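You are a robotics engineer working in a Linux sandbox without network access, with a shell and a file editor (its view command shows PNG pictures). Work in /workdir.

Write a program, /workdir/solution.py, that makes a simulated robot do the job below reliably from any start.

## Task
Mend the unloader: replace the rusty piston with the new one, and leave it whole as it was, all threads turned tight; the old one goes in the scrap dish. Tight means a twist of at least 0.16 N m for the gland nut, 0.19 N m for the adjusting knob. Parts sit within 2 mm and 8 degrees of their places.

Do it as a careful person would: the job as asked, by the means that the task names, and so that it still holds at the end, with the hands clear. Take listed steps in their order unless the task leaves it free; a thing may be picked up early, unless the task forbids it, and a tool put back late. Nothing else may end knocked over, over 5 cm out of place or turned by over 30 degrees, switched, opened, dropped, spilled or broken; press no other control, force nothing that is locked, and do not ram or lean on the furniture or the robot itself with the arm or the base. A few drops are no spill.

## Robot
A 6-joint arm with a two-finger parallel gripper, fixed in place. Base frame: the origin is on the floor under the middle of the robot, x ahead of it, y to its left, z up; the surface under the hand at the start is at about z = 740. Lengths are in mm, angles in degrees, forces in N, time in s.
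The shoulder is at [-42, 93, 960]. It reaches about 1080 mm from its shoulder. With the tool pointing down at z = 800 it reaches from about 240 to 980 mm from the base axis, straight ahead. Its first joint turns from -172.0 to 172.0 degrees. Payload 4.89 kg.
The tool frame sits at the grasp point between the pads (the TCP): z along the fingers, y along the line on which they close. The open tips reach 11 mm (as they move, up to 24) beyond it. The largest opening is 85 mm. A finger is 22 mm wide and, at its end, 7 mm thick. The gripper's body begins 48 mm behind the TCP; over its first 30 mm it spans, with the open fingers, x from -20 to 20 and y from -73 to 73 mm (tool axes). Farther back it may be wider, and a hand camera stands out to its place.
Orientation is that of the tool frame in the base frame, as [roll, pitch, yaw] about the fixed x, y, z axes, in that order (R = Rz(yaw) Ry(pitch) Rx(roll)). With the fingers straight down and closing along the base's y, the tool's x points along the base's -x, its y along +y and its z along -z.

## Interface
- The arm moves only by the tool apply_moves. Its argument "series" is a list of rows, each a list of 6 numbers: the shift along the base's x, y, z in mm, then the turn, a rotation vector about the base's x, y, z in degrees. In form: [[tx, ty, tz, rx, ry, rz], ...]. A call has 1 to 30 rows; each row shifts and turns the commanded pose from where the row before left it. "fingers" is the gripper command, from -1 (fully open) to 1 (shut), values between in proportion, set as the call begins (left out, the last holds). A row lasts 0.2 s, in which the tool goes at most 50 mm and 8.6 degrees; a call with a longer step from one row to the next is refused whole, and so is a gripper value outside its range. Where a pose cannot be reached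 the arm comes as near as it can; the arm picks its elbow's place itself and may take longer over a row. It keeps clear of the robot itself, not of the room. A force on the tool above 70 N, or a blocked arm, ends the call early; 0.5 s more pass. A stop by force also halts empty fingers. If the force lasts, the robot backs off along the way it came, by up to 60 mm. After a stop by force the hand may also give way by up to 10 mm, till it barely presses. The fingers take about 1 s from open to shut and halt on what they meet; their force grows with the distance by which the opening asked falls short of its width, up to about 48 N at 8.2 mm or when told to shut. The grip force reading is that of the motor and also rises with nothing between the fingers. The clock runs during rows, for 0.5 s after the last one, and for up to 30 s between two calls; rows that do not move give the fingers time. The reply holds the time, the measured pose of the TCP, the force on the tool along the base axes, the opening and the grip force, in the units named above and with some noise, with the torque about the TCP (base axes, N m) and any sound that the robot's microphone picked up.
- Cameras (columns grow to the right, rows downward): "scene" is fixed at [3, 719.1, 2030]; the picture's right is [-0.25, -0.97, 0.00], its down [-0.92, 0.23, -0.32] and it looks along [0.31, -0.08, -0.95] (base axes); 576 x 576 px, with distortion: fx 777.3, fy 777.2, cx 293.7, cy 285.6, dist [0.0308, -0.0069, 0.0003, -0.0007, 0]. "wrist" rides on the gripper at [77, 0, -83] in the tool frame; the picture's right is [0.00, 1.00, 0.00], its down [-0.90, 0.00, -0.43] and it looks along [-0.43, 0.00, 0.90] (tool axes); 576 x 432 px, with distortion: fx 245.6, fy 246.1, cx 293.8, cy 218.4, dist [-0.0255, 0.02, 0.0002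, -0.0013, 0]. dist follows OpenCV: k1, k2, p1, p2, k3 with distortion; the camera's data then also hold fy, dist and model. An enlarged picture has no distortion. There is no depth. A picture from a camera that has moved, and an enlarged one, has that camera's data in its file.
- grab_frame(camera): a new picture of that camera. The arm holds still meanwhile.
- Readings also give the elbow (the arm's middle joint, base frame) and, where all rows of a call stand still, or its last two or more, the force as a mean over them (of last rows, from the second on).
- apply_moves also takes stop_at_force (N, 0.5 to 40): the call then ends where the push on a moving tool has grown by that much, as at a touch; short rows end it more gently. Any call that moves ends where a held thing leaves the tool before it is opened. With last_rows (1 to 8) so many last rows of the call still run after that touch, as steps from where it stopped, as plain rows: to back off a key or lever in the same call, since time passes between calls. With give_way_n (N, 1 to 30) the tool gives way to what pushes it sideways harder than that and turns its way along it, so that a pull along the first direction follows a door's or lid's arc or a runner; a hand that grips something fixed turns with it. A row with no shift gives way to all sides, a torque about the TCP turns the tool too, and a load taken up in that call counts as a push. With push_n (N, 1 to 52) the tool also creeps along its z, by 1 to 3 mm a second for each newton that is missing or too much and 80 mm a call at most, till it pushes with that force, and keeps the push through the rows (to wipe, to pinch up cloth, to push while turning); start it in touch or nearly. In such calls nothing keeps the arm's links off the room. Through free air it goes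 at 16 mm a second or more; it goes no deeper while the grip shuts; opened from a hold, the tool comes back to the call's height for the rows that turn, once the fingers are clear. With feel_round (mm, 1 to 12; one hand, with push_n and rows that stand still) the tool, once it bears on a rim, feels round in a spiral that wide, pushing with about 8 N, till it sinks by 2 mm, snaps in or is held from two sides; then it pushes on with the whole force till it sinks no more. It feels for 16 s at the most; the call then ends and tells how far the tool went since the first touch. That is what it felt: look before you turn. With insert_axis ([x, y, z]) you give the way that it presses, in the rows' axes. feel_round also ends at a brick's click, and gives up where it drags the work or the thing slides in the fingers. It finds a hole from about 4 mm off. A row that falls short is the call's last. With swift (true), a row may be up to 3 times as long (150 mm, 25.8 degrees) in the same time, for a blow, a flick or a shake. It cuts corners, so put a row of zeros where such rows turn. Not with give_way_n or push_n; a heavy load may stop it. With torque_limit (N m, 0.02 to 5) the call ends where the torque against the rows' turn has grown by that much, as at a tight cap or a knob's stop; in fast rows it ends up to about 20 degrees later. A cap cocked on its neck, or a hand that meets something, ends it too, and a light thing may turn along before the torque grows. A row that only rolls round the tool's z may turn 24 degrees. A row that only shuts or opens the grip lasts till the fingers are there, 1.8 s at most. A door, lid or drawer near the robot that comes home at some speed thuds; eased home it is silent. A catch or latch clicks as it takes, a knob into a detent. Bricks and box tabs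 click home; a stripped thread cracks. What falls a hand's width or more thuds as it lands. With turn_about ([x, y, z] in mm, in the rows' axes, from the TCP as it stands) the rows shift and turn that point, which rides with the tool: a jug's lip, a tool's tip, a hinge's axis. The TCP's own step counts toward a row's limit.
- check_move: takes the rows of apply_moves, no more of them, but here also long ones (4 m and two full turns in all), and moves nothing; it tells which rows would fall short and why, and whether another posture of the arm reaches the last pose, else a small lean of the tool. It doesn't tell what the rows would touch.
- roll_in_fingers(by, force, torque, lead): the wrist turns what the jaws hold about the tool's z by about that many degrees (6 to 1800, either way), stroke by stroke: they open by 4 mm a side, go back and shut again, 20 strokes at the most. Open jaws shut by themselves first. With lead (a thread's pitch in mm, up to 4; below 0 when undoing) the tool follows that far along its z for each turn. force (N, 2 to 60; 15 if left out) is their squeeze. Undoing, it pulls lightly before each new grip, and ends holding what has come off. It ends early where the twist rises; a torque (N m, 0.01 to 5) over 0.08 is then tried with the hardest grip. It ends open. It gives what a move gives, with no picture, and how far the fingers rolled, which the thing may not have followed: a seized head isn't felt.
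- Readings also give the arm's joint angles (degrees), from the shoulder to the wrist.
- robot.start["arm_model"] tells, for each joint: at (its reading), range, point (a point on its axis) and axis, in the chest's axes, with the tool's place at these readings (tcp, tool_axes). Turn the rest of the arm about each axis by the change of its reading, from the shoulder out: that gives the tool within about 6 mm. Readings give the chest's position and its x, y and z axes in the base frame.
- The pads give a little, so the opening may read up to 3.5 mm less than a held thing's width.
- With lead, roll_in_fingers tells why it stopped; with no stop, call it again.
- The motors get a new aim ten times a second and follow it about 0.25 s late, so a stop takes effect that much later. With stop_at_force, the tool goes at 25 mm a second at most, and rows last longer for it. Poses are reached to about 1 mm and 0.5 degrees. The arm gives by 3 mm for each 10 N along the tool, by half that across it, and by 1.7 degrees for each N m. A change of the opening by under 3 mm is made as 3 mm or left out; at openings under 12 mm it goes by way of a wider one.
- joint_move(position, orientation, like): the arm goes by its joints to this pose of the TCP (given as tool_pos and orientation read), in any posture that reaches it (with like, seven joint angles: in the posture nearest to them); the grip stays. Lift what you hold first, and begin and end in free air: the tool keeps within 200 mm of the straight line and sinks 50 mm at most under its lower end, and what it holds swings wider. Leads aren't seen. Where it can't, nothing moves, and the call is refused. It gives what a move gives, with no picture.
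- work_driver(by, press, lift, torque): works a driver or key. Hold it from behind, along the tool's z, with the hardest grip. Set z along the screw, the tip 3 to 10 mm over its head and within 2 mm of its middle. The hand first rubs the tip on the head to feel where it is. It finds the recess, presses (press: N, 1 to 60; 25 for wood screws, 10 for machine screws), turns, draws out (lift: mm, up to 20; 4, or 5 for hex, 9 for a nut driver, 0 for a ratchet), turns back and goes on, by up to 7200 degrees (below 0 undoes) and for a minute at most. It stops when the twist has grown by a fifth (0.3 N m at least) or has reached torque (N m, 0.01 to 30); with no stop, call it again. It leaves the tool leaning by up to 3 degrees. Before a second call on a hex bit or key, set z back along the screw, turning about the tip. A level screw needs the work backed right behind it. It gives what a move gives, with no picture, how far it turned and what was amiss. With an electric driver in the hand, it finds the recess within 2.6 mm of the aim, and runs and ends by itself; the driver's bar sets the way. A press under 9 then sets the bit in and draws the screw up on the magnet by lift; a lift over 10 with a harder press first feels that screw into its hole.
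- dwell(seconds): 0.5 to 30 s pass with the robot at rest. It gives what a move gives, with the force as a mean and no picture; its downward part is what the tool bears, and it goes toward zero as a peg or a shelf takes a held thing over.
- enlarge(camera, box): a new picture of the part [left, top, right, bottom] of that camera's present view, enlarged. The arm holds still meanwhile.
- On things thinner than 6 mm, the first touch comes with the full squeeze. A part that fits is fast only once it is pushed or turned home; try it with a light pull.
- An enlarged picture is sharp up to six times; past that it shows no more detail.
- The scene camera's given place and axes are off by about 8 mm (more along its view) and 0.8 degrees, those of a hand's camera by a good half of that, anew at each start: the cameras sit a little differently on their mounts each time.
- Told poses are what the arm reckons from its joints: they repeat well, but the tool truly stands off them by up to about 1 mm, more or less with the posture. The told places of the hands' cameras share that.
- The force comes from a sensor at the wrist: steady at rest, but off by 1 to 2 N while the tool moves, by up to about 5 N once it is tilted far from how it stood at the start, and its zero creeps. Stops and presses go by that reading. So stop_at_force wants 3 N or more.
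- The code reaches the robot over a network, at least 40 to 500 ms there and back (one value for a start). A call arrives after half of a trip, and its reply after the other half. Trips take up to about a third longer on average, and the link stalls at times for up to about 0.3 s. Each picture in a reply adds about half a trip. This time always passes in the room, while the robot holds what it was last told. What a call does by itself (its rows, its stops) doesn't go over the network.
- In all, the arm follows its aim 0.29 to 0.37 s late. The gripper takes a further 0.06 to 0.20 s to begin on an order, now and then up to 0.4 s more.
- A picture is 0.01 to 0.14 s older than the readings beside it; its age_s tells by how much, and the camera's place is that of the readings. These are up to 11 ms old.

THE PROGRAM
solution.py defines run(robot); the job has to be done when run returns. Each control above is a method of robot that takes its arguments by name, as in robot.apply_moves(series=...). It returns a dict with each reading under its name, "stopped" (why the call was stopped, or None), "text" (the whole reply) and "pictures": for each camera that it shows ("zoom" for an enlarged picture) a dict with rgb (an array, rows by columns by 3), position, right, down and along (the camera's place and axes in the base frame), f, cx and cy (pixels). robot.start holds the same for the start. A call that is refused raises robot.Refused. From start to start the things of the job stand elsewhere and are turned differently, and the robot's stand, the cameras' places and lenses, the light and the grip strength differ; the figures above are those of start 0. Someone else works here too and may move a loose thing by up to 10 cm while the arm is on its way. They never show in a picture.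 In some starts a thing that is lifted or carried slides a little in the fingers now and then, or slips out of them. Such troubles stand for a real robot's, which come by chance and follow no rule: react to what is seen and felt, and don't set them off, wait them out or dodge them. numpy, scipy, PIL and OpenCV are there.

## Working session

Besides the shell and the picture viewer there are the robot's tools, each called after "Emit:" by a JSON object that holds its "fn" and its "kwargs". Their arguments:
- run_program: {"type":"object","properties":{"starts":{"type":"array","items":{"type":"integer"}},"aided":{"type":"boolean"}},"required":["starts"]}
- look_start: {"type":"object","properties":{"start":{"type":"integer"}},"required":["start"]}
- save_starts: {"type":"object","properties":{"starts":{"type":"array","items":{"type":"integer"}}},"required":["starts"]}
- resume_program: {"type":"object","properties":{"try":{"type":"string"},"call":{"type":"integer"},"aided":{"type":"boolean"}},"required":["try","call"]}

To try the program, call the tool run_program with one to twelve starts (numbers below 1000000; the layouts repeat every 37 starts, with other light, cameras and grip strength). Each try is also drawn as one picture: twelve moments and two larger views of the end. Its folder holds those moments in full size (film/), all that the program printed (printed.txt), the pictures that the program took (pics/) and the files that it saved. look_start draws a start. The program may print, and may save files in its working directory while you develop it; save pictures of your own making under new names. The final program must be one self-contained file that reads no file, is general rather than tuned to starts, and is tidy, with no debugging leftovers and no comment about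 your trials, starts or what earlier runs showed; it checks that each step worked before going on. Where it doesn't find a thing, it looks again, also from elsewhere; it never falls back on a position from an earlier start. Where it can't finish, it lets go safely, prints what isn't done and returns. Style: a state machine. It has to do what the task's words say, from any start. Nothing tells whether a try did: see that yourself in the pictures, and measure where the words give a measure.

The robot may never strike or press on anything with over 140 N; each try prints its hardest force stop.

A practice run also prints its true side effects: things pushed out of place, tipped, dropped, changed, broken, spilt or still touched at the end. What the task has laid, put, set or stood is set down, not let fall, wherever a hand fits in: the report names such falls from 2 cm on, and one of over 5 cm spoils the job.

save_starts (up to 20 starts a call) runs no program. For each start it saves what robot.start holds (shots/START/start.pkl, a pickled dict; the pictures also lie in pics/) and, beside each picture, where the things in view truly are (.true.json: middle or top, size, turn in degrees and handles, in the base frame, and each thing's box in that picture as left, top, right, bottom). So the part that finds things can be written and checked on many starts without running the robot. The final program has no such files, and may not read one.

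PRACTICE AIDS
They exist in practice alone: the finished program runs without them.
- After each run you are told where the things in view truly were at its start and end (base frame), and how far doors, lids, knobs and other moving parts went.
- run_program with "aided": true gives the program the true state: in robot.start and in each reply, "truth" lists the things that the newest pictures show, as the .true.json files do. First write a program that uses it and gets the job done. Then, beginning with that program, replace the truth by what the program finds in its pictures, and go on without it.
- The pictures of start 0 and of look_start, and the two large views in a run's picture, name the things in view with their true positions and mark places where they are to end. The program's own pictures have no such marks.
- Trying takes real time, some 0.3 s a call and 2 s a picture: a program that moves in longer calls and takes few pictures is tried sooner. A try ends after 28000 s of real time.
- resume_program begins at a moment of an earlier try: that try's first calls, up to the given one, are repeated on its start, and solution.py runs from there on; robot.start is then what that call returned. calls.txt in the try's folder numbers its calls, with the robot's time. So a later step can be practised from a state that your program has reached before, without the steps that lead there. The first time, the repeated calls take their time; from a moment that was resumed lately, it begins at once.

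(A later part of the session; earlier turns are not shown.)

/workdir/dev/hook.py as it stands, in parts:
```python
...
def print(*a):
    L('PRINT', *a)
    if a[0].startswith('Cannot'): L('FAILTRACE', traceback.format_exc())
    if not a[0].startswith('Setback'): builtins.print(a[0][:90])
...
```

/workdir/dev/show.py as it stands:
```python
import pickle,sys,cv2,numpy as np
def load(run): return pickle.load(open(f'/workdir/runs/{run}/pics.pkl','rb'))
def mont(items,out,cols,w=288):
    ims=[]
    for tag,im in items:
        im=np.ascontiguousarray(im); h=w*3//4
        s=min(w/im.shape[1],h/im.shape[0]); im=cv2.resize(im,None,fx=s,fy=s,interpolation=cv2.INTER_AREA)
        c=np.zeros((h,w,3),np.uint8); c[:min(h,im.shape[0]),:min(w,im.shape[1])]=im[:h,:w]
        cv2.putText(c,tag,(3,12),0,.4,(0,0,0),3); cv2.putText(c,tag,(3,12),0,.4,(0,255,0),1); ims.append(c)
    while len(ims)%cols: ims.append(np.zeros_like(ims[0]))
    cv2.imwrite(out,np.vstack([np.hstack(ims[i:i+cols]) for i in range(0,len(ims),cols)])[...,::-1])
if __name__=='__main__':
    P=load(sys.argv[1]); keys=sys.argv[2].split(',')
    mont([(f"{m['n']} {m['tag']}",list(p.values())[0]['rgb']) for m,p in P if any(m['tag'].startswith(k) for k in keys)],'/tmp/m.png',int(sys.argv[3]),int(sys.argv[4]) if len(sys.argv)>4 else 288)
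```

View /tmp/np.png

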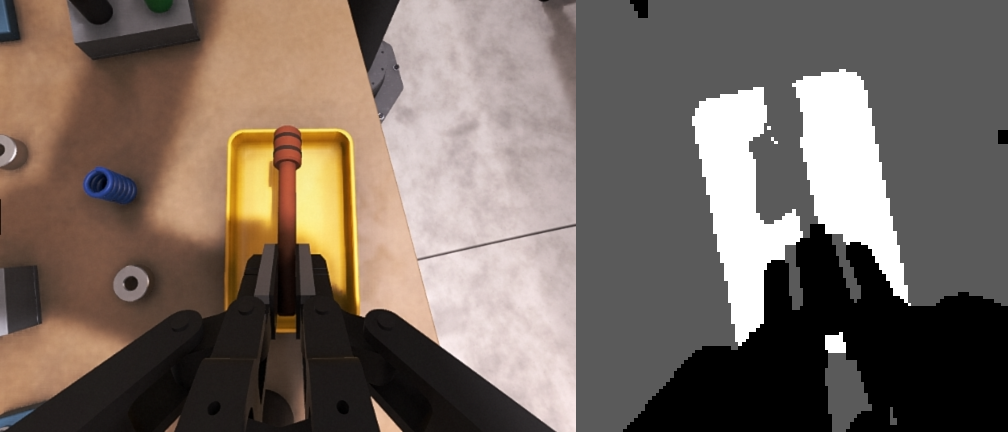

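```bash
cd /workdir && ls runs | tail -30; ls runs/039_start30; head -5 runs/039_start30/calls.txt; sed -n 268,280p runs/039_start30/calls.txt | cut -c1-200; cat runs/039_start36/printed.txt; sed -n 60,98p src/40_job.py
```

```text
035_start113
035_start116
035_start120
035_start123
035_start127
035_start128
035_start129
035_start130
036_start116
036_start120
036_start121
037_start116
037_start44
038_start20
038_start21
038_start22
038_start23
038_start24
038_start25
038_start26
038_start27
038_start28
038_start29
039_start30
039_start31
039_start32
039_start33
039_start34
039_start35
039_start36
calls.txt
film
film.png
pics
printed.txt
solution.py
1 4.8 s apply_moves
2 5.0 s grab_frame
3 5.4 s enlarge
4 6.8 s apply_moves
5 9.2 s apply_moves
268 556.9 s grab_frame
269 560.0 s apply_moves
270 560.3 s grab_frame
271 563.4 s apply_moves
272 563.7 s grab_frame
273 566.9 s apply_moves
274 569.9 s apply_moves
275 570.1 s grab_frame
276 571.1 s check_move
277 573.4 s apply_moves
278 579.2 s apply_moves
279 579.5 s enlarge
280 580.3 s grab_frame
Setback in PICK: the lower washer is not where it was.
Setback in PICK: the arm did not get where it was sent.
The unloader is mended.
    def obstacles(self, part):
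        """The known things other than this part, as upright (x, y, radius, top) posts."""
        posts = [(*self.valve[:2], radius, self.level_z(top)) for radius, top in ((27, BODY_TOP), (56, 58), (64, 9))]
        if self.holder is not None:
            posts.append((*self.holder[:2], 28, self.level_z(HOLDER_TOP)))
        if self.dish:
            middle, angle = self.dish
            for i, side, along in itertools.product((0, 1), (-1, 1), np.linspace(-1, 1, 15)):
                point = (middle + level(angle + 90 * i) * side * (DISH_HALF[i] - 2)
                         + level(angle + 90 * (1 - i)) * along * (DISH_HALF[1 - i] - 2))
                posts.append((*point[:2], 3, self.level_z(DISH_RIM)))
        for other in self.placed(part):
            for low, high, radius in other.shape.segments:
                for height in np.linspace(low, high, 2 + int((high - low) / 10)):
                    point = other.pose.point(height)
                    posts.append((*point[:2], radius, point[2] + radius * math.sin(math.radians(other.pose.lean))))
        return np.array(posts)

    def clutter(self, near):
        """The things nearby that are only known not to be bench, as posts."""
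        points = self.bench.clutter()
        points = points[(apart(points, near) < 330) & (apart(points, self.valve) > 85)]
        if self.holder is not None:
            points = points[apart(points, self.holder) > 45]
        points = points[[not self.in_dish(self.dish[0] + (point - self.dish[0]) * 0.8) for point in points]]
        return posts_at(points, 4.0, self.level_z(CLUTTER_TOP))

    def cards(self, near):
        """The standing leaflets nearby, as posts."""
        return posts_at(self.bench.cards[apart(self.bench.cards, near) < 420], 7.0, self.level_z(CARD_TOP))

    def clearance(self, point, axes, opening, posts):
        """The least gap between the hand at this pose and the posts, or the bench."""
        fingers, rest = hand_balls(opening)
        balls = np.vstack([fingers, rest])
        centres = point + balls[:, :3] @ axes.T
        over_bench = (centres[:, 2] - balls[:, 3])[len(fingers):] - self.valve[2]
        return min(over_bench.min(), (distance_to_posts(centres, posts) - balls[:, 3]).min())
```

```bash
cd /workdir && cat dev/lib.py; cat dev/dish.py; ls runs/039_start36/pics | grep png | tr '\n' ' '; sed -n 1,400p src/20_arm.py
```

```text
import glob,json,sys,time
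for f in sorted(glob.glob('/workdir/src/[0-9]*.py')): exec(open(f).read())
sys.path.insert(0,'/workdir/dev')
from show import *
np.set_printoptions(precision=2,suppress=True,linewidth=170)
def draw(v,sh,pose,above=-1,col=(0,255,0),im=None):
    im=v.rgb.astype(np.uint8).copy() if im is None else im
    a,b=(v.project(pose.foot+p@pose.axes.T) for p in sh.outline((v.eye-pose.foot)@pose.axes,above))
    for p in (a+b)/2: cv2.circle(im,(int(round(p[0]*4)),int(round(p[1]*4))),7,col,-1,cv2.LINE_AA,2)
    return im
_once = []
_scrap = Job.scrap
def _s(self):
    if not _once:
        _once.append(1); m, a = self.site.dish; self.site.dish = (m + level(a + 70) * 35, a)
    return _scrap(self)
Job.scrap = _s
000_scene.png 000_wrist.png 002_wrist.png 003_zoom.png 007_zoom.png 010_zoom.png 012_zoom.png 014_zoom.png 017_zoom.png 019_zoom.png 022_zoom.png 024_zoom.png 027_zoom.png 029_zoom.png 032_zoom.png 043_wrist.png 045_wrist.png 048_wrist.png 052_wrist.png 057_zoom.png 059_zoom.png 062_zoom.png 069_zoom.png 130_zoom.png 135_zoom.png 142_zoom.png 147_zoom.png 153_zoom.png 158_zoom.png 164_zoom.png 170_zoom.png 175_zoom.png 180_zoom.png 186_zoom.png 192_zoom.png 198_zoom.png 202_zoom.png 209_zoom.png 214_zoom.png 255_zoom.png 259_zoom.png 266_zoom.png 271_zoom.png 276_zoom.png 281_zoom.png 282_wrist.png 291_zoom.png 293_zoom.png 295_zoom.png 301_zoom.png 306_zoom.png 310_zoom.png 321_zoom.png 323_zoom.png 328_zoom.png 341_zoom.png 344_zoom.png 389_zoom.png 391_zoom.png 397_zoom.png 405_zoom.png 407_zoom.png 409_zoom.png 411_zoom.png 413_zoom.png 416_wrist.png 418_wrist.png 420_wrist.png 423_wrist.png 428_zoom.png 430_zoom.png 432_zoom.png 443_zoom.png 446_zoom.png 448_zoom.png 454_zoom.png 462_zoom.png 465_zoom.png 476_zoom.png 478_zoom.png 483_zoom.png 490_zoom.png 493_zoom.png 503_zoom.png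 505_zoom.png 511_zoom.png 518_zoom.png 521_zoom.png 531_zoom.png 533_zoom.png 538_zoom.png 545_zoom.png 548_zoom.png 606_zoom.png 608_zoom.png 611_wrist.png 613_wrist.png 615_wrist.png 618_wrist.png 622_zoom.png 624_zoom.png 627_zoom.png 

# ---------------------------------------------------------------------------------- the arm

TILTS = (-35.0, 55.0)   # tilts at which camera and hand stay off the bench
WRIST_BACK = 242.0      # from the TCP back to the wrist
WRIST_OUT = 100.0       # from the forearm's end out to the wrist
WRIST_ASIDE = 134.0     # from the arm's plane to the wrist
ARM_LENGTH = 810.0      # upper arm and forearm, not quite stretched


class Setback(Exception):
    """A step went wrong in a way that calls for another try."""


class Failure(Exception):
    """The job cannot go on."""


def attitude(yaw, tilt=0.0):
    """Tool axes: fingers down, camera towards the heading yaw; a tilt swings the fingers that way."""
    return turn(UP * yaw) @ turn([180.0, 0.0, 0.0]) @ turn([0.0, tilt, 0.0])


def fingertip(opening):
    """How far the fingertips reach beyond the TCP."""
    return float(np.interp(opening, (0, 26, 50, 70, 85), (23.8, 23.6, 21.3, 16.6, 10.5)))


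def finger_depth(opening, tilt):
    """How far the lowest corner of the fingers is under the TCP."""
    return fingertip(opening) * math.cos(math.radians(tilt)) + 11 * abs(math.sin(math.radians(tilt)))


def hand_balls(opening):
    """The fingers and the rest of the hand as (x, y, z, radius) balls in the tool frame."""
    tip, half = fingertip(opening), opening / 2
    side = [(x, half + 3.5, tip - back, 3.5) for x in (-7.5, 0, 7.5) for back in (3.5, 11, 19)]
    side += [(x, half + 9, tip - 28, 9) for x in (-4, 4)] + [(0, half + 15, tip - 45, 14)]
    rest = [(0, half / 2 + 37, -36, 17), (0, 55, -56, 19), (0, 22, -70, 24)]
    body = [(0, 0, z, 42) for z in (-95, -130, -170)] + [(77, 0, -90, 30), (50, 0, -105, 25), (0, 0, -WRIST_BACK, 62)]

    def both(balls):
        return [(x, sign * y, z, radius) for x, y, z, radius in balls for sign in (-1, 1)]
    return np.array(both(side)), np.array(both(rest) + body)


class Arm:
    """Turns goals into rows. It keeps the commanded pose, from which the rows count."""

    def __init__(self, robot):
        self.robot, self.reading = robot, robot.start
        start = robot.start
        chest_axes = np.array(start["chest axes"]).T
        self.shoulder = np.array(start["chest position"]) + chest_axes @ start["arm_model"]["point"][0]
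        self.aim, self.aim_axes = self.position, self.axes
        self.yaw, self.tilt = self.near_home(self.aim, heading(self.axes[:, 0])), 0.0
        self.load = None        # width of what is being carried
        self.mount = np.zeros(6)
        self.lens = start["pictures"]["wrist"]
        told = View(self.lens)
        self.camera = (self.axes.T @ (told.eye - self.position), self.axes.T @ told.axes)

    @property
    def position(self):
        return np.array(self.reading["tool_pos"], float)

    @property
    def axes(self):
        return Rotation.from_euler("xyz", self.reading["orientation"], degrees=True).as_matrix()

    @property
    def opening(self):
        return self.reading["gripper_width"]

    def home(self, point):
        """The yaw that has the camera towards the robot, and the last joint in the middle of its range."""
        return heading(point - self.shoulder) + 180.0

    def near_home(self, point, yaw):
        return self.home(point) + wrap(yaw - self.home(point))

    def overreach(self, point, axes):
        """How much too far out this pose is; below zero if there is reach to spare."""
        wrist = point - axes[:, 2] * WRIST_BACK
        pitch = math.atan2(-axes[:, 2] @ level(self.home(wrist)), -axes[2, 2])
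        out = math.sqrt(max(apart(wrist, self.shoulder) ** 2 - WRIST_ASIDE ** 2, 0)) - WRIST_OUT * math.cos(pitch)
        up = wrist[2] - self.shoulder[2] - WRIST_OUT * math.sin(pitch)
        return out - math.sqrt(max(ARM_LENGTH ** 2 - up ** 2, 0))

    def stretch(self, point, axes):
        """By how much this pose is beyond easy reach."""
        return max(0.0, self.overreach(point, axes) + 35, 260 - apart(point - axes[:, 2] * WRIST_BACK, self.shoulder))

    def drawn_in(self, waypoint):
        """The waypoint, moved towards the robot as far as it takes to reach it."""
        point = np.array(waypoint[:3])
        excess = max(0.0, self.overreach(point, attitude(*waypoint[3:])))
        return np.array([*(point + level(self.home(point)) * excess), *waypoint[3:]])

    def rows(self, path):
        """Rows through these (x, y, z, yaw, tilt) waypoints."""
        poses = [(self.aim, self.aim_axes)] + [(point[:3], attitude(*point[3:])) for point in path]
        return [[*map(float, p - p0), *map(float, Rotation.from_matrix(r @ r0.T).as_rotvec(degrees=True))]
                for (p0, r0), (p, r) in zip(poses, poses[1:])]

    def follow(self, path, **options):
        """Runs through the waypoints. Returns False if the arm was stopped on the way."""
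        for first in range(0, len(path), 30):
            chunk, start = np.array(path[first:first + 30]), self.aim
            self.reading = self.robot.apply_moves(series=self.rows(chunk), **options)
            short = "out of reach" in self.reading["text"]
            stopped = short or self.reading["stopped"]
            if not stopped:
                self.aim, (self.yaw, self.tilt) = chunk[-1, :3], chunk[-1, 3:]
                self.aim_axes = attitude(self.yaw, self.tilt)
            elif "stop_at_force" in options and not short and "measured" not in stopped:
                way = (chunk[-1, :3] - start) / max(np.linalg.norm(chunk[-1, :3] - start), 1e-6)
                self.aim = start + way * ((self.position - start) @ way)
                self.aim_axes = attitude(self.yaw, self.tilt)
            else:
                self.aim, self.aim_axes = self.position, self.axes
                middle = (self.yaw + chunk[-1, 3]) / 2
                self.yaw = middle + wrap(heading(self.axes[:, 1]) + 90 - middle)
                self.tilt = math.degrees(math.atan2(self.axes[:, 2] @ level(self.yaw), -self.axes[2, 2]))
            if self.load and self.opening < self.load - 5:
                self.load = None
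                raise Setback("it slipped out of the fingers")
            if stopped:
                return False
        return True

    def move(self, to=None, yaw=None, tilt=None, step=30.0, spin=8.0, rest=1, **options):
        """A straight move in rows of at most step mm and spin degrees, and rest rows at its end."""
        start = np.array([*self.aim, self.yaw, self.tilt])
        end = np.array([*(self.aim if to is None else to), self.yaw if yaw is None else yaw,
                        self.tilt if tilt is None else tilt])
        count = math.ceil(max(1, np.linalg.norm((end - start)[:3]) / step, np.linalg.norm((end - start)[3:]) / spin))
        return self.follow([*np.linspace(start, end, count + 1)[1:], *[end] * rest], **options)

    def rise(self, by, **options):
        return self.move(self.aim + UP * by, **options)

    def climb(self, z, step=30.0, **options):
        """Rises to this z, if it is lower, as straight as the arm's reach allows."""
        heights = np.linspace(self.aim[2], z, 1 + math.ceil(max(z - self.aim[2], 0) / step))[1:]
        path = [self.drawn_in([*self.aim[:2], height, self.yaw, self.tilt]) for height in heights]
        return self.follow(path + path[-1:], **options)

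    def roll(self, yaw, by=0.0, spin=20.0, **options):
        """Turns the upright tool about its own axis, rising by so much meanwhile."""
        if abs(self.tilt) > 1.5:
            self.move(tilt=0.0, rest=0)
        return self.move(self.aim + UP * by, yaw, 0.0, spin=spin, **options)

    def fingers(self, opening):
        self.move(fingers=float(np.clip(1 - opening / 42.5, -1, 1)))

    def route(self, to, yaw, tilt, height):
        """Waypoints to a pose: up to the height, round the robot's base, and down."""
        def polar(point, z, *angles):
            return np.array([self.home(point), apart(point, self.shoulder), z, *angles])

        corners = [polar(self.aim, z, self.yaw, self.tilt) for z in (self.aim[2], max(self.aim[2], height))]
        corners += [polar(to, z, yaw, tilt) for z in (max(to[2], height), to[2])]
        path = []
        for a, b in zip(corners, corners[1:]):
            length = math.hypot(math.radians(b[0] - a[0]) * max(a[1], b[1]), *(b - a)[1:3])
            count = math.ceil(max(length / 33, np.linalg.norm((b - a)[3:]) / 7.5) - 0.01)
            path += [self.drawn_in([*(self.shoulder - level(home) * radius)[:2], *rest])
                     for home, radius, *rest in np.linspace(a, b, count + 1)[1:]]
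        return path + [np.array([*to, yaw, tilt])]

    def can_reach(self, to, yaw, tilt, height):
        if self.overreach(to, attitude(yaw, tilt)) > 5:
            return False
        path = self.route(to, yaw, tilt, height)
        path = path[::-1][::math.ceil(len(path) / 30)][::-1]
        return not self.robot.check_move(series=self.rows(path)).get("would fall short")

    def travel(self, to, yaw, tilt, height):
        """Goes to a pose, crossing at this height or more and coming down with care."""
        low = to[2] < height - 1
        above = self.drawn_in([*to[:2], height, yaw, tilt])[:3] if low else to
        there = self.follow(self.route(above, yaw, tilt, height))
        if there and low:
            there = self.move(to, step=5.0, stop_at_force=10)
        if not there or np.linalg.norm(self.position - to) > 6:
            raise Setback("the arm did not get where it was sent")
        self.aim = self.aim + 0.3 * (self.position - self.aim)
        drift = Rotation.from_matrix(self.axes @ self.aim_axes.T).as_rotvec(degrees=True)
        self.aim_axes = turn(0.3 * drift) @ self.aim_axes

    def touch(self, z, force=3.0, slow=5.0, beyond=6.0):
        """Sinks towards a contact expected at this z of the TCP. Returns True once something is felt."""
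        if self.aim[2] > z + slow + 1:
            if not self.move(at_height(self.aim, z + slow), step=4.0, rest=0, stop_at_force=force + 2):
                return True
        return not self.move(at_height(self.aim, min(z, self.aim[2]) - beyond), step=1.2, rest=0, stop_at_force=force)

    def press(self, z, force, beyond=6.0):
        """Like touch, but pushes again for as long as that gets it further. Returns True if it is held up."""
        last = math.inf
        while last - self.position[2] > 0.8:
            last = self.position[2]
            if not self.touch(z, force, 4.0, beyond):
                return False
        return True

    def feel_round(self):
        """Pushes down on a rim and feels round for the hole in it."""
        self.move(rest=4, push_n=8, feel_round=3, insert_axis=[0, 0, -1])
        self.aim = self.position

    def frame(self):
        return View(self.robot.grab_frame(camera="wrist")["pictures"]["wrist"], self.mount)

    def zoom_picture(self, point, half):
        """An enlarged wrist picture that covers half mm each way round this point."""
        right, down, along = (self.axes @ self.camera[1]).T
        view = View({**self.lens, "position": self.position + self.axes @ self.camera[0],
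                     "right": right, "down": down, "along": along}, self.mount)
        size = np.array(view.rgb.shape[1::-1], float)
        box = size * np.clip(2 * half * view.scale(point) / size[1], 1 / 6, 1)
        corner = np.clip(view.project(point) - box / 2, 0, size - box)
        return self.robot.enlarge(camera="wrist", box=[int(v) for v in (*corner, *(corner + box))])["pictures"]["zoom"]

    def zoom(self, point, half):
        return View(self.zoom_picture(point, half), self.mount)
```

```bash
cd /workdir && sed -n 345,432p runs/039_start36/calls.txt | tr '\n' ';'; echo; python3 - <<'E'
from PIL import Image
import numpy as np, json
n=['389_zoom','391_zoom','397_zoom','405_zoom','407_zoom','409_zoom','411_zoom','413_zoom','416_wrist','418_wrist','428_zoom','430_zoom','432_zoom','443_zoom','446_zoom','448_zoom']
ims=[Image.open(f'runs/039_start36/pics/{k}.png').convert('RGB').resize((360,270)) for k in n]
W=Image.new('RGB',(1440,1080))
for i,m in enumerate(ims): W.paste(m,(360*(i%4),270*(i//4)))
W.save('/tmp/m.png')
for k in n: print(k, np.round(json.load(open(f'runs/039_start36/pics/{k}.json'))['position']))
E
```

```text
345 723.7 s enlarge;346 725.2 s check_move;347 726.6 s apply_moves;348 729.8 s apply_moves;349 736.6 s apply_moves;350 737.6 s apply_moves;351 737.8 s enlarge;352 739.3 s apply_moves;353 742.0 s dwell;354 744.0 s apply_moves;355 744.2 s check_move;356 746.0 s apply_moves;357 750.4 s apply_moves;358 750.6 s enlarge;359 754.3 s apply_moves;360 754.5 s enlarge;361 758.2 s apply_moves;362 758.4 s enlarge;363 762.6 s apply_moves;364 762.8 s enlarge;365 767.0 s apply_moves;366 767.2 s enlarge;367 768.7 s apply_moves;368 771.5 s apply_moves;369 771.7 s grab_frame;370 774.8 s apply_moves;371 775.0 s grab_frame;372 778.1 s apply_moves;373 778.3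 s grab_frame;374 781.4 s apply_moves;375 784.4 s apply_moves;376 784.6 s grab_frame;377 785.5 s check_move;378 786.7 s apply_moves;379 790.3 s apply_moves;380 790.5 s enlarge;381 794.1 s apply_moves;382 794.4 s enlarge;383 798.0 s apply_moves;384 798.2 s enlarge;385 800.2 s check_move;386 802.0 s apply_moves;387 806.4 s apply_moves;388 812.7 s apply_moves;389 813.9 s apply_moves;390 816.5 s dwell;391 818.5 s apply_moves;392 818.7 s check_move;393 820.6 s apply_moves;394 824.2 s apply_moves;395 824.4 s enlarge;396 828.1 s apply_moves;397 828.3 s enlarge;398 832.0 s apply_moves;399 832.2 s enlarge;400 834.3 s check_move;401 836.2 s apply_moves;402 841.4 s apply_moves;403 848.2 s apply_moves;404 849.2 s apply_moves;405 849.4 s enlarge;406 851.0 s apply_moves;407 852.6 s apply_moves;408 855.3 s apply_moves;409 856.5 s apply_moves;410 858.3 s apply_moves;411 865.1 s apply_moves;412 867.1 s apply_moves;413 867.3 s enlarge;414 867.9 s check_move;415 870.2 s apply_moves;416 870.4 s enlarge;417 871.7 s apply_moves;418 873.5 s apply_moves;419 875.7 s apply_moves;420 879.0 s apply_moves;421 881.5 s apply_moves;422 883.0 s apply_moves;423 884.6 s apply_moves;424 886.2 s apply_moves;425 889.0 s apply_moves;426 889.2 s enlarge;427 893.5 s apply_moves;428 893.7 s enlarge;429 894.6 s check_move;430 895.8 s apply_moves;431 898.6 s apply_moves;432 904.8 s apply_moves;
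389_zoom [ 377.  727. 1020.]
391_zoom [ 495.  664. 1020.]
397_zoom [535. 465. 871.]
405_zoom [ 648.  468. 1123.]
407_zoom [ 535.  464. 1124.]
409_zoom [ 541.  578. 1124.]
411_zoom [ 377.  728. 1021.]
413_zoom [ 494.  665. 1021.]
416_wrist [ 586.  545. 1135.]
418_wrist [ 322.  486. 1134.]
428_zoom [ 660.  539. 1124.]
430_zoom [ 546.  529. 1124.]
432_zoom [ 546.  642. 1125.]
443_zoom [ 661.  537. 1124.]
446_zoom [ 547.  528. 1124.]
448_zoom [ 548.  641. 1124.]
```

View /tmp/m.png

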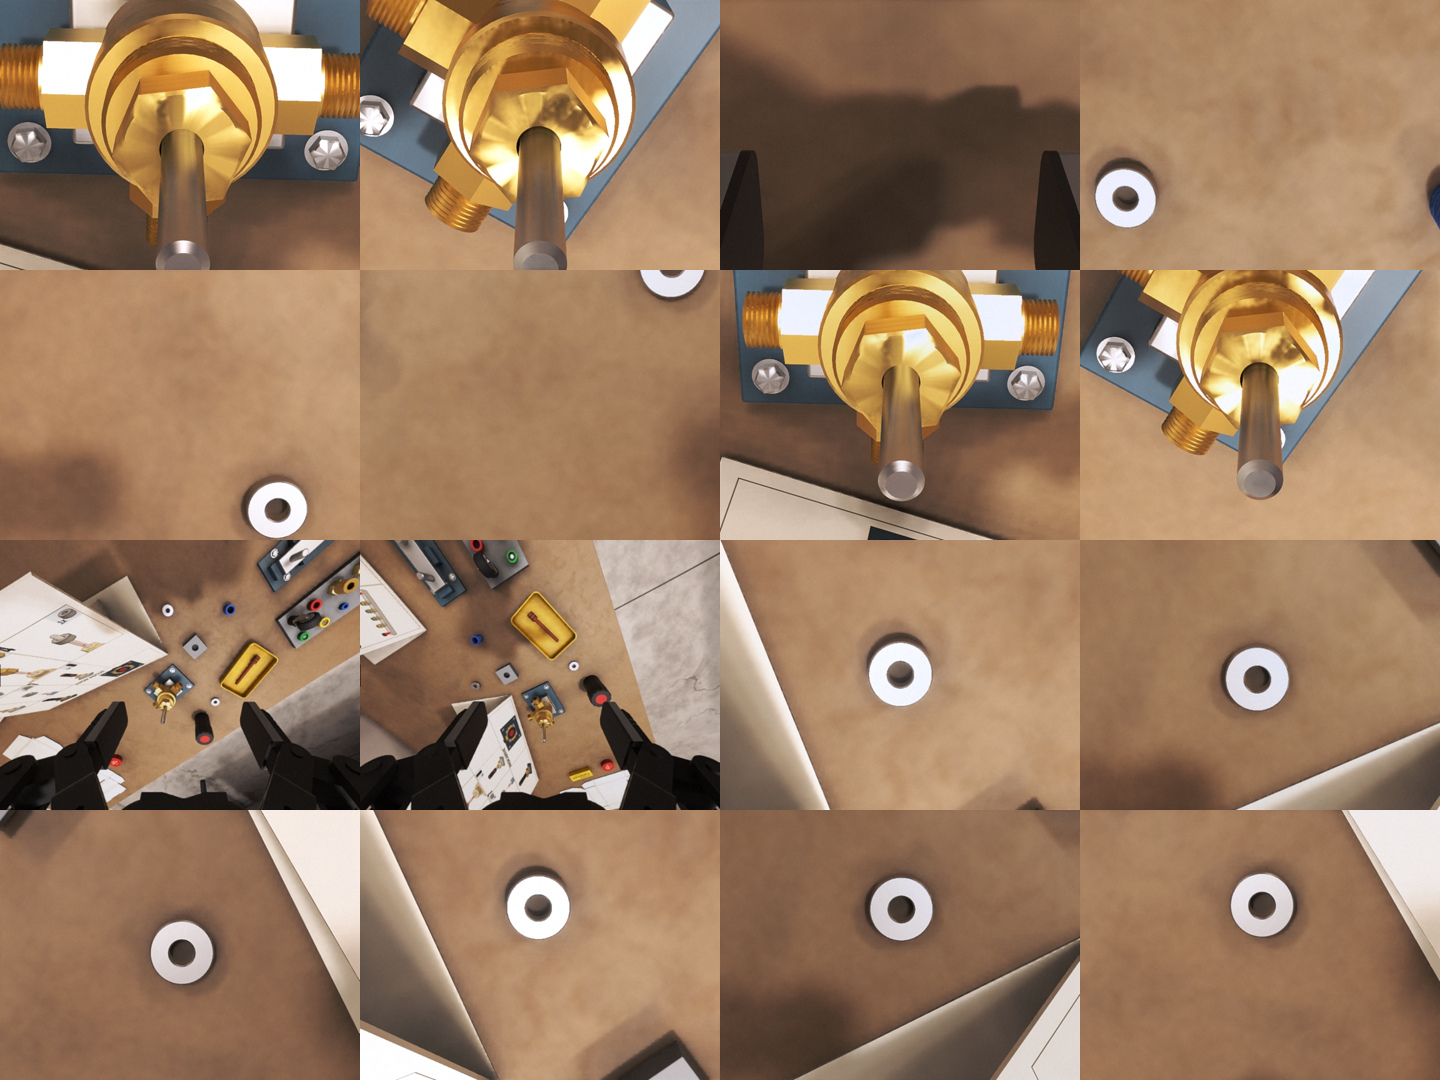

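```bash
cd /workdir && cat > solution.py <<'E'
def run(robot):
    print(robot.start["text"])
    print(robot.start["stopped"])
    robot.grab_frame(camera="wrist")
    robot.grab_frame(camera="scene")
E
```

```text
(no output)
```

Emit:
{"fn": "resume_program", "kwargs": {"try": "039_start36", "call": 389}}

```text
start 36: the program ran to its end; ended at 815 s after 2 calls; force stops 0; side effects: none; picture: runs/040_start36/film.png
truly, at the start (base frame, mm): new piston middle [495.0, 595.0, 790.0], turned -90.0 degrees; adjusting knob middle [455.0, 730.0, 853.0], turned -90.0 degrees; scrap top [350.0, 537.0, 744.0], turned -73.0 degrees; swivel castor middle [389.0, 386.0, 790.0], turned -90.0 degrees; quick coupler middle [389.0, 297.0, 775.0], turned -90.0 degrees; quick coupler middle [389.0, 251.0, 775.0], turned -90.0 degrees; height spacer middle [389.0, 343.0, 764.0], turned -90.0 degrees; spray bar middle [522.0, 195.0, 777.0], turned -90.0 degrees; broom leaflet middle [704.0, 195.0, 873.0], turned -90.0 degrees; jet strainer middle [341.0, 297.0, 756.0], turned -90.0 degrees; yellow nozzle middle [341.0, 343.0, 757.0], turned -90.0 degrees; jet strainer middle [341.0, 251.0, 756.0], turned -90.0 degrees; green nozzle middle [341.0, 389.0, 757.0], turned -90.0 degrees
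truly, at the end (base frame, mm): new piston middle [455.0, 730.0, 843.0], turned -82.0 degrees; spring washer middle [600.0, 585.0, 744.0], turned -109.0 degrees; valve spring middle [507.0, 482.0, 755.0], turned -105.0 degrees; spring washer middle [327.0, 661.0, 744.0], turned -84.0 degrees; gland nut middle [455.0, 730.0, 827.0], turned -22.0 degrees; adjusting knob middle [303.0, 735.0, 783.0], turned 45.0 degrees; rusty piston middle [350.0, 536.0, 750.0], turned 23.0 degrees; scrap top [350.0, 537.0, 744.0], turned -73.0 degrees; valve leaflet middle [694.0, 824.0, 873.0], turned -105.0 degrees; scrap dish middle [350.0, 537.0, 752.0], turned -73.0 degrees; swivel castor middle [389.0, 386.0, 790.0], turned -90.0 degrees; height spacer middle [389.0, 343.0, 764.0], turned -90.0 degrees; green nozzle middle [341.0, 389.0, 757.0], turned -90.0 degrees; yellow nozzle middle [341.0, 343.0, 757.0], turned -90.0 degrees; quick coupler middle [389.0, 297.0, 775.0], turned -90.0 degrees; jet strainer middle [341.0, 297.0, 756.0], turned -90.0 degrees
truly, parts that move: service kit box right front ear turns from 90 (shut) to 0 (open) degrees: -0 at the start, -0 to -0 on the way, -0 at the end; service kit box right side turns from 90 (shut) to 0 (open) degrees: 0 at the start, 0 to 0 on the way, 0 at the end; service kit box right back ear turns from 90 (shut) to 0 (open) degrees: 0 at the start, 0 to 0 on the way, 0 at the end
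time: 813.9
tool_pos: [600.4, 584.6, 808.9]
orientation: [-179.8, 0.1, -102.5]
contact_force: [-0.6, 0.0, -0.5]
mean force: [-0.65, -0.02, -0.52]
torque: [0.0, -0.09, -0.02]
gripper_width: 42.5
gripper_force: 0.2
joint angles: [37.6, 51.5, 0.0, 64.9, 116.6, 90.1, -39.9]
elbow: [319.0, 208.0, 1225.2]
joints allow a turn about the tool's z of: [210.0, -130.0]
chest position: [-0.0, -0.1, 960.0]
chest axes: [[1.0, 0.0, 0.0], [0.0, 1.0, 0.0], [0.0, 0.0, 1.0]]
None
```

Emit:
{"fn": "resume_program", "kwargs": {"try": "039_start36", "call": 388}}

```text
start 36: the program ran to its end; ended at 813 s after 2 calls; force stops 0; side effects: none; picture: runs/041_start36/film.png
truly, at the start (base frame, mm): new piston middle [495.0, 595.0, 790.0], turned -90.0 degrees; adjusting knob middle [455.0, 730.0, 853.0], turned -90.0 degrees; scrap top [350.0, 537.0, 744.0], turned -73.0 degrees; swivel castor middle [389.0, 386.0, 790.0], turned -90.0 degrees; quick coupler middle [389.0, 297.0, 775.0], turned -90.0 degrees; quick coupler middle [389.0, 251.0, 775.0], turned -90.0 degrees; height spacer middle [389.0, 343.0, 764.0], turned -90.0 degrees; spray bar middle [522.0, 195.0, 777.0], turned -90.0 degrees; broom leaflet middle [704.0, 195.0, 873.0], turned -90.0 degrees; jet strainer middle [341.0, 297.0, 756.0], turned -90.0 degrees; yellow nozzle middle [341.0, 343.0, 757.0], turned -90.0 degrees; jet strainer middle [341.0, 251.0, 756.0], turned -90.0 degrees; green nozzle middle [341.0, 389.0, 757.0], turned -90.0 degrees
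truly, at the end (base frame, mm): new piston middle [455.0, 730.0, 843.0], turned -82.0 degrees; spring washer middle [600.0, 585.0, 744.0], turned -109.0 degrees; valve spring middle [507.0, 482.0, 755.0], turned -105.0 degrees; spring washer middle [327.0, 661.0, 744.0], turned -84.0 degrees; gland nut middle [455.0, 730.0, 827.0], turned -22.0 degrees; adjusting knob middle [303.0, 735.0, 783.0], turned 45.0 degrees; rusty piston middle [350.0, 536.0, 750.0], turned 23.0 degrees; scrap top [350.0, 537.0, 744.0], turned -73.0 degrees; valve leaflet middle [694.0, 824.0, 873.0], turned -105.0 degrees; scrap dish middle [350.0, 537.0, 752.0], turned -73.0 degrees; swivel castor middle [389.0, 386.0, 790.0], turned -90.0 degrees; height spacer middle [389.0, 343.0, 764.0], turned -90.0 degrees; green nozzle middle [341.0, 389.0, 757.0], turned -90.0 degrees; yellow nozzle middle [341.0, 343.0, 757.0], turned -90.0 degrees; quick coupler middle [389.0, 297.0, 775.0], turned -90.0 degrees; jet strainer middle [341.0, 297.0, 756.0], turned -90.0 degrees
truly, parts that move: service kit box right front ear turns from 90 (shut) to 0 (open) degrees: -0 at the start, -0 to -0 on the way, -0 at the end; service kit box right side turns from 90 (shut) to 0 (open) degrees: 0 at the start, 0 to 0 on the way, 0 at the end; service kit box right back ear turns from 90 (shut) to 0 (open) degrees: 0 at the start, 0 to 0 on the way, 0 at the end
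time: 812.7
tool_pos: [600.2, 584.6, 808.6]
orientation: [-179.7, 0.1, -102.5]
contact_force: [-0.7, -0.1, -0.6]
torque: [0.0, -0.1, -0.02]
gripper_width: 42.5
gripper_force: 0.2
joint angles: [37.6, 51.5, 0.0, 64.9, 116.7, 90.1, -39.9]
elbow: [319.0, 207.9, 1224.8]
joints allow a turn about the tool's z of: [210.0, -130.0]
chest position: [-0.0, -0.1, 960.0]
chest axes: [[1.0, 0.0, 0.0], [0.0, 1.0, 0.0], [0.0, 0.0, 1.0]]
stopped in row 28: the force on the tool changed by as much as was asked; the commanded pose now lies on the row's line, as far along as the tool got
stopped in row 28: the force on the tool changed by as much as was asked; the commanded pose now lies on the row's line, as far along as the tool got
```

```bash
cd /workdir && cp dev/final_039.py solution.py; ls runs/041_start36/pics runs/041_start36/film; python3 - <<'E'
from PIL import Image
import glob
fs=sorted(glob.glob('runs/041_start36/pics/*.png'))[-2:]
W=Image.new('RGB',(1152*2//2+576,864))
x=0
for f in fs:
    m=Image.open(f).convert('RGB'); m=m.resize((m.width*3//2,m.height*3//2)); W.paste(m,(x,0)); x+=864
W.save('/tmp/m.png'); print(fs)
E
```

```text
runs/041_start36/film:
00_0s.png
01_25s.png
02_63s.png
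03_114s.png
04_144s.png
05_204s.png
06_255s.png
07_352s.png
08_435s.png
09_572s.png
10_786s.png
11_813s.png

runs/041_start36/pics:
438_wrist.json
438_wrist.png
439_scene.json
439_scene.png
['runs/041_start36/pics/438_wrist.png', 'runs/041_start36/pics/439_scene.png']
```

View /tmp/m.png

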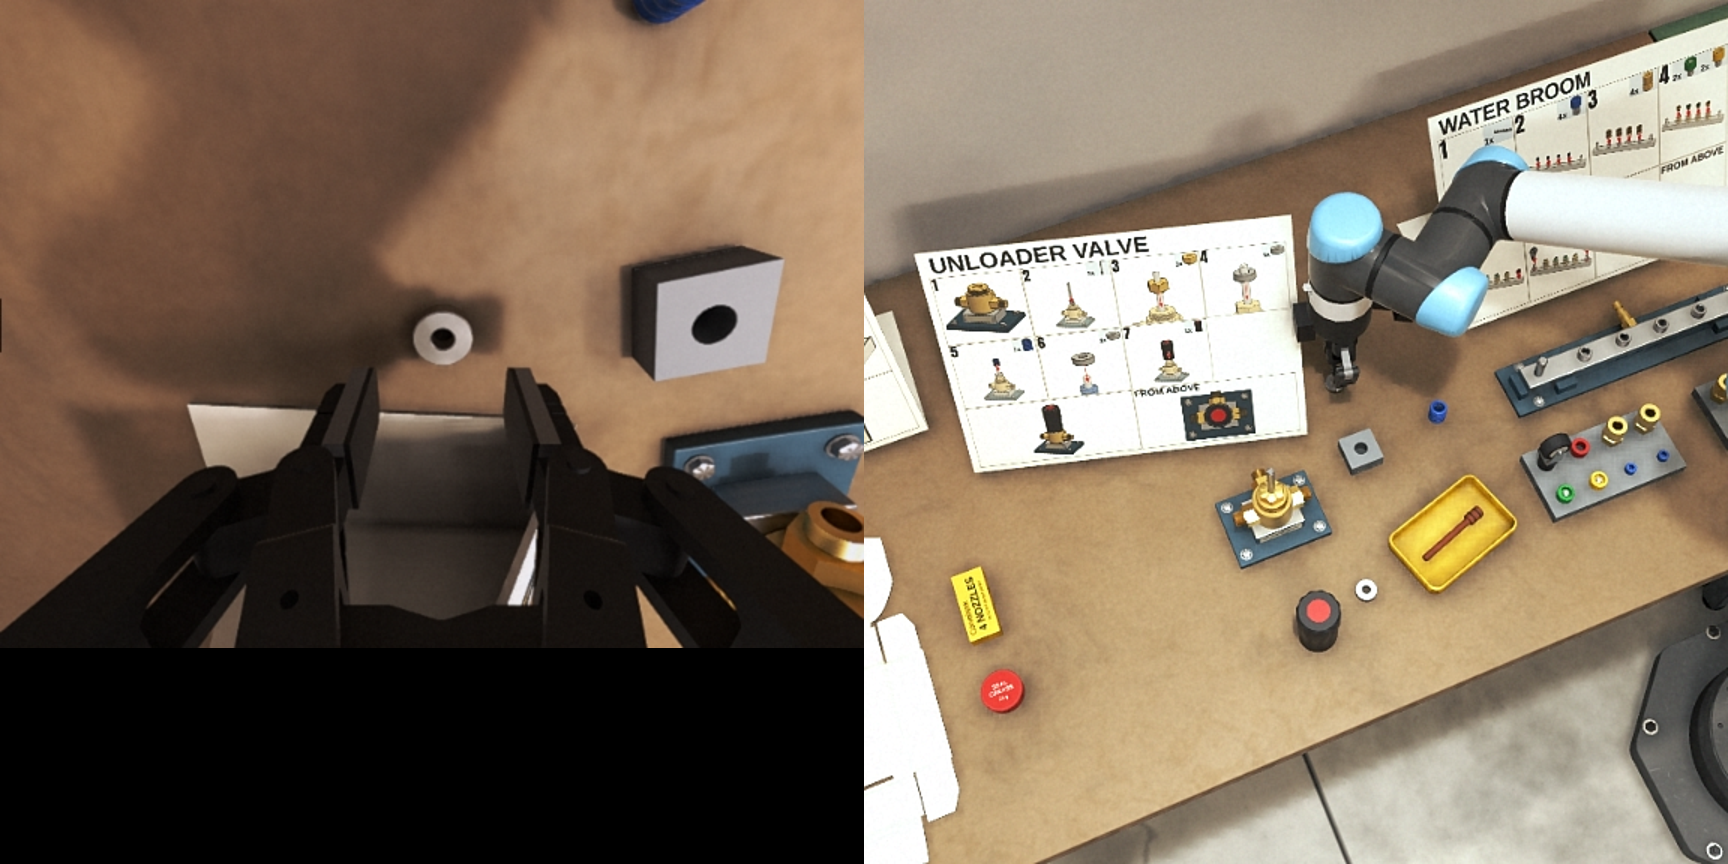

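```bash
cd /workdir && grep -n "def ease_near" -A32 src/40_job.py; grep -n "CARD_TOP\|CLUTTER_TOP\|cards" src/*.py; grep -n "def pick" -A75 src/40_job.py; grep -n "def best_first" -A8 src/*.py
```

```text
573:    def ease_near(self, place, room):
574-        """A merit function for poses of the hand near a place. It asks for this much room round the hand,
575-        for reach to spare, for the wrist off the bench and for the last joint short of its end."""
576-        arm, site = self.arm, self.site
577-        posts, clutter = np.vstack([site.obstacles(self.part), site.cards(place)]), site.clutter(place)
578-
579-        def ease(point, yaw, tilt, opening):
580-            axes, home = attitude(yaw, tilt), arm.home(point)
581-            gap, swing = site.clearance(point, axes, opening, posts), abs(yaw - home)
582-            return (3 * min(gap, room) - 2 * min(gap, 0) ** 2
583-                    + np.clip(site.clearance(point, axes, opening, clutter), -50, room)
584-                    - 0.15 * arm.stretch(point, axes) - 400 * max(0.0, -axes[:, 2] @ level(home) - 0.72)
585-                    - 0.04 * swing - 3 * max(0.0, swing - 163 + 0.3 * abs(tilt)))
586-        return ease
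587-
588-    def reachable(self, options, height):
589-        """The first of these (TCP, yaw, tilt, ...) options that the arm can get to."""
590-        for option in options[:60]:
591-            if self.arm.can_reach(*option[:3], height):
592-                return option
593-        raise Failure(f"the arm cannot reach far enough to {self.step}")
594-
595-    def pick(self):
596-        """Hovers over the part, makes sure that it is still there, and grips it."""
597-        arm, site, part = self.arm, self.site, self.part
598-        self.step.picks += 1
599-        if self.step.picks > 14:
600-            raise Failure(f"too many tries to {self.step}")
601-        self.grasp = self.reachable(self.grasps(), site.level_z(CROSSING))
602-        point, yaw, tilt, _, opening, height, hover = self.grasp
603-        on_valve = site.on_valve(part.pose)
604-        arm.fingers(opening)
605-        arm.travel(at_height(point, hover), yaw, tilt, site.level_z(CROSSING))
src/15_parts.py:17:CLUTTER_TOP = 90.0      # of the other things on the bench
src/15_parts.py:18:CARD_TOP = 270.0        # of the leaflets that stand on it
src/30_scene.py:80:        self.cards = self.find_cards(charts, shoulder)
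src/30_scene.py:104:    def find_cards(self, charts, shoulder):
src/30_scene.py:109:        cards = [i for i in range(1, count) if i != floor and white[patches == i].mean() > 0.55]
src/30_scene.py:110:        return self.cells[::7, ::7][np.isin(patches[::7, ::7], cards)]
src/40_job.py:85:        return posts_at(points, 4.0, self.level_z(CLUTTER_TOP))
src/40_job.py:87:    def cards(self, near):
src/40_job.py:89:        return posts_at(self.bench.cards[apart(self.bench.cards, near) < 420], 7.0, self.level_z(CARD_TOP))
src/40_job.py:577:        posts, clutter = np.vstack([site.obstacles(self.part), site.cards(place)]), site.clutter(place)
src/40_job.py:754:        away, from_cards = apart(places, site.valve), apart(places[:, None], bench.cards).min(axis=1, initial=170)
src/40_job.py:755:        merits = (np.minimum(gaps, 38) + np.minimum(room, 45) + 0.12 * np.minimum(room, 100) + 0.15 * from_cards
595:    def pick(self):
596-        """Hovers over the part, makes sure that it is still there, and grips it."""
597-        arm, site, part = self.arm, self.site, self.part
598-        self.step.picks += 1
599-        if self.step.picks > 14:
600-            raise Failure(f"too many tries to {self.step}")
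601-        self.grasp = self.reachable(self.grasps(), site.level_z(CROSSING))
602-        point, yaw, tilt, _, opening, height, hover = self.grasp
603-        on_valve = site.on_valve(part.pose)
604-        arm.fingers(opening)
605-        arm.travel(at_height(point, hover), yaw, tilt, site.level_z(CROSSING))
606-        seen = part.pose if on_valve and part.found else site.confirm(part, part.pose)
607-        if seen is None:
608-            part.ghosts += (part.middle(part.pose),) * part.found
609-            raise Setback(f"the {part.name} is not where it was")
610-        if not on_valve:
611-            seen = max(part.ways(seen), key=lambda pose: pose.axis @ part.pose.axis)
612-            shift, aligned = seen.point(height) - part.pose.point(height), seen.axis @ part.pose.axis > 0.985
613-            point, part.pose = point + shift, seen
614-            if not aligned or np.linalg.norm(shift) > 10:
615-                return State.PICK
616-        if on_valve and part.thread:
617-            arm.roll(arm.home(point) - 125)
618-        arm.move(at_height(point, hover), rest=0)
619-        self.reach_down(point)
620-        self.grip()
621-        if part.shape.hexagon >= 0 and tilt == 0 and not part.pose.lying:
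622-            self.grip_flats()
623-        return State.UNSCREW if on_valve and part.thread else State.LIFT
624-
625-    def reach_down(self, point):
626-        """Lowers the open fingers round the part. For a part that was lost, they feel for the floor if it is near."""
627-        arm, part = self.arm, self.part
628-        lowest = part.span(part.pose)[0]
629-        floor_z = lowest + finger_depth(arm.opening, arm.tilt)
630-        if part.found and point[2] < floor_z + 8 and not self.site.on_valve(part.pose):
631-            felt = arm.touch(floor_z, slow=10.0, beyond=9.0)
632-            shift = arm.position[2] - floor_z if felt else 0.0
633-            if shift < min(10.0, part.span(part.pose)[1] - lowest - 3):
634-                part.pose = part.pose.shifted(UP * shift)
635-                arm.move(point + UP * shift)
636-                return
637-        elif arm.move(point, step=4.0, stop_at_force=6):
638-            return
639-        raise Setback(f"the fingers were blocked on the way to the {part.name}")
640-
641-    def grip(self):
642-        arm, part, width = self.arm, self.part, self.grasp.width
643-        arm.fingers(max(0.0, width - 10))
644-        widest = max(width, 2 * part.shape.radius)
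645-        if not width - 3.5 < arm.opening < widest + 3 or arm.reading["gripper_force"] < 10:
646-            raise Setback(f"the fingers did not close on the {part.name}")
647-
648-    def grip_flats(self):
649-        """Turns the hand until the opening shows that it has the nut by two flats."""
650-        arm, part = self.arm, self.part
651-        corners = part.width / math.cos(math.pi / 6)
652-        off = 30 - math.degrees(math.acos(min(1.0, (arm.opening + 0.2) / corners)))
653-        for by in (off, -2 * off):
654-            if arm.opening > part.width + 0.8:
655-                arm.fingers(corners + 7)
656-                arm.roll(arm.yaw + by)
657-                self.grip()
658-
659-    def unscrew(self):
660-        """Undoes the part stroke by stroke under a light pull, until a firmer pull brings it along."""
661-        arm, part = self.arm, self.part
662-        start = arm.yaw
663-        stroke = 60 * int((arm.home(arm.aim) + 163 - start) / 60)
664-        lead = PITCH * stroke / 360
665-        for _ in range(math.ceil(part.thread / lead) + 4):
666-            slack = arm.aim + UP * lead
667-            arm.rise(2.5, rest=0)
668-            arm.roll(start + stroke, lead)
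669-            if arm.rise(7.5, step=1.2, stop_at_force=5):
670-                part.pose = part.pose.shifted(UP * (lead + 10))
src/40_job.py:305:def best_first(options):
src/40_job.py-306-    """Sorts (merit, ...) options and drops their merits."""
src/40_job.py-307-    return [option[1:] for option in sorted(options, key=lambda option: -option[0])]
src/40_job.py-308-
src/40_job.py-309-
src/40_job.py-310-class State(Enum):
src/40_job.py-311-    FIND_VALVE = auto()
src/40_job.py-312-    CALIBRATE = auto()
src/40_job.py-313-    SURVEY = auto()
```

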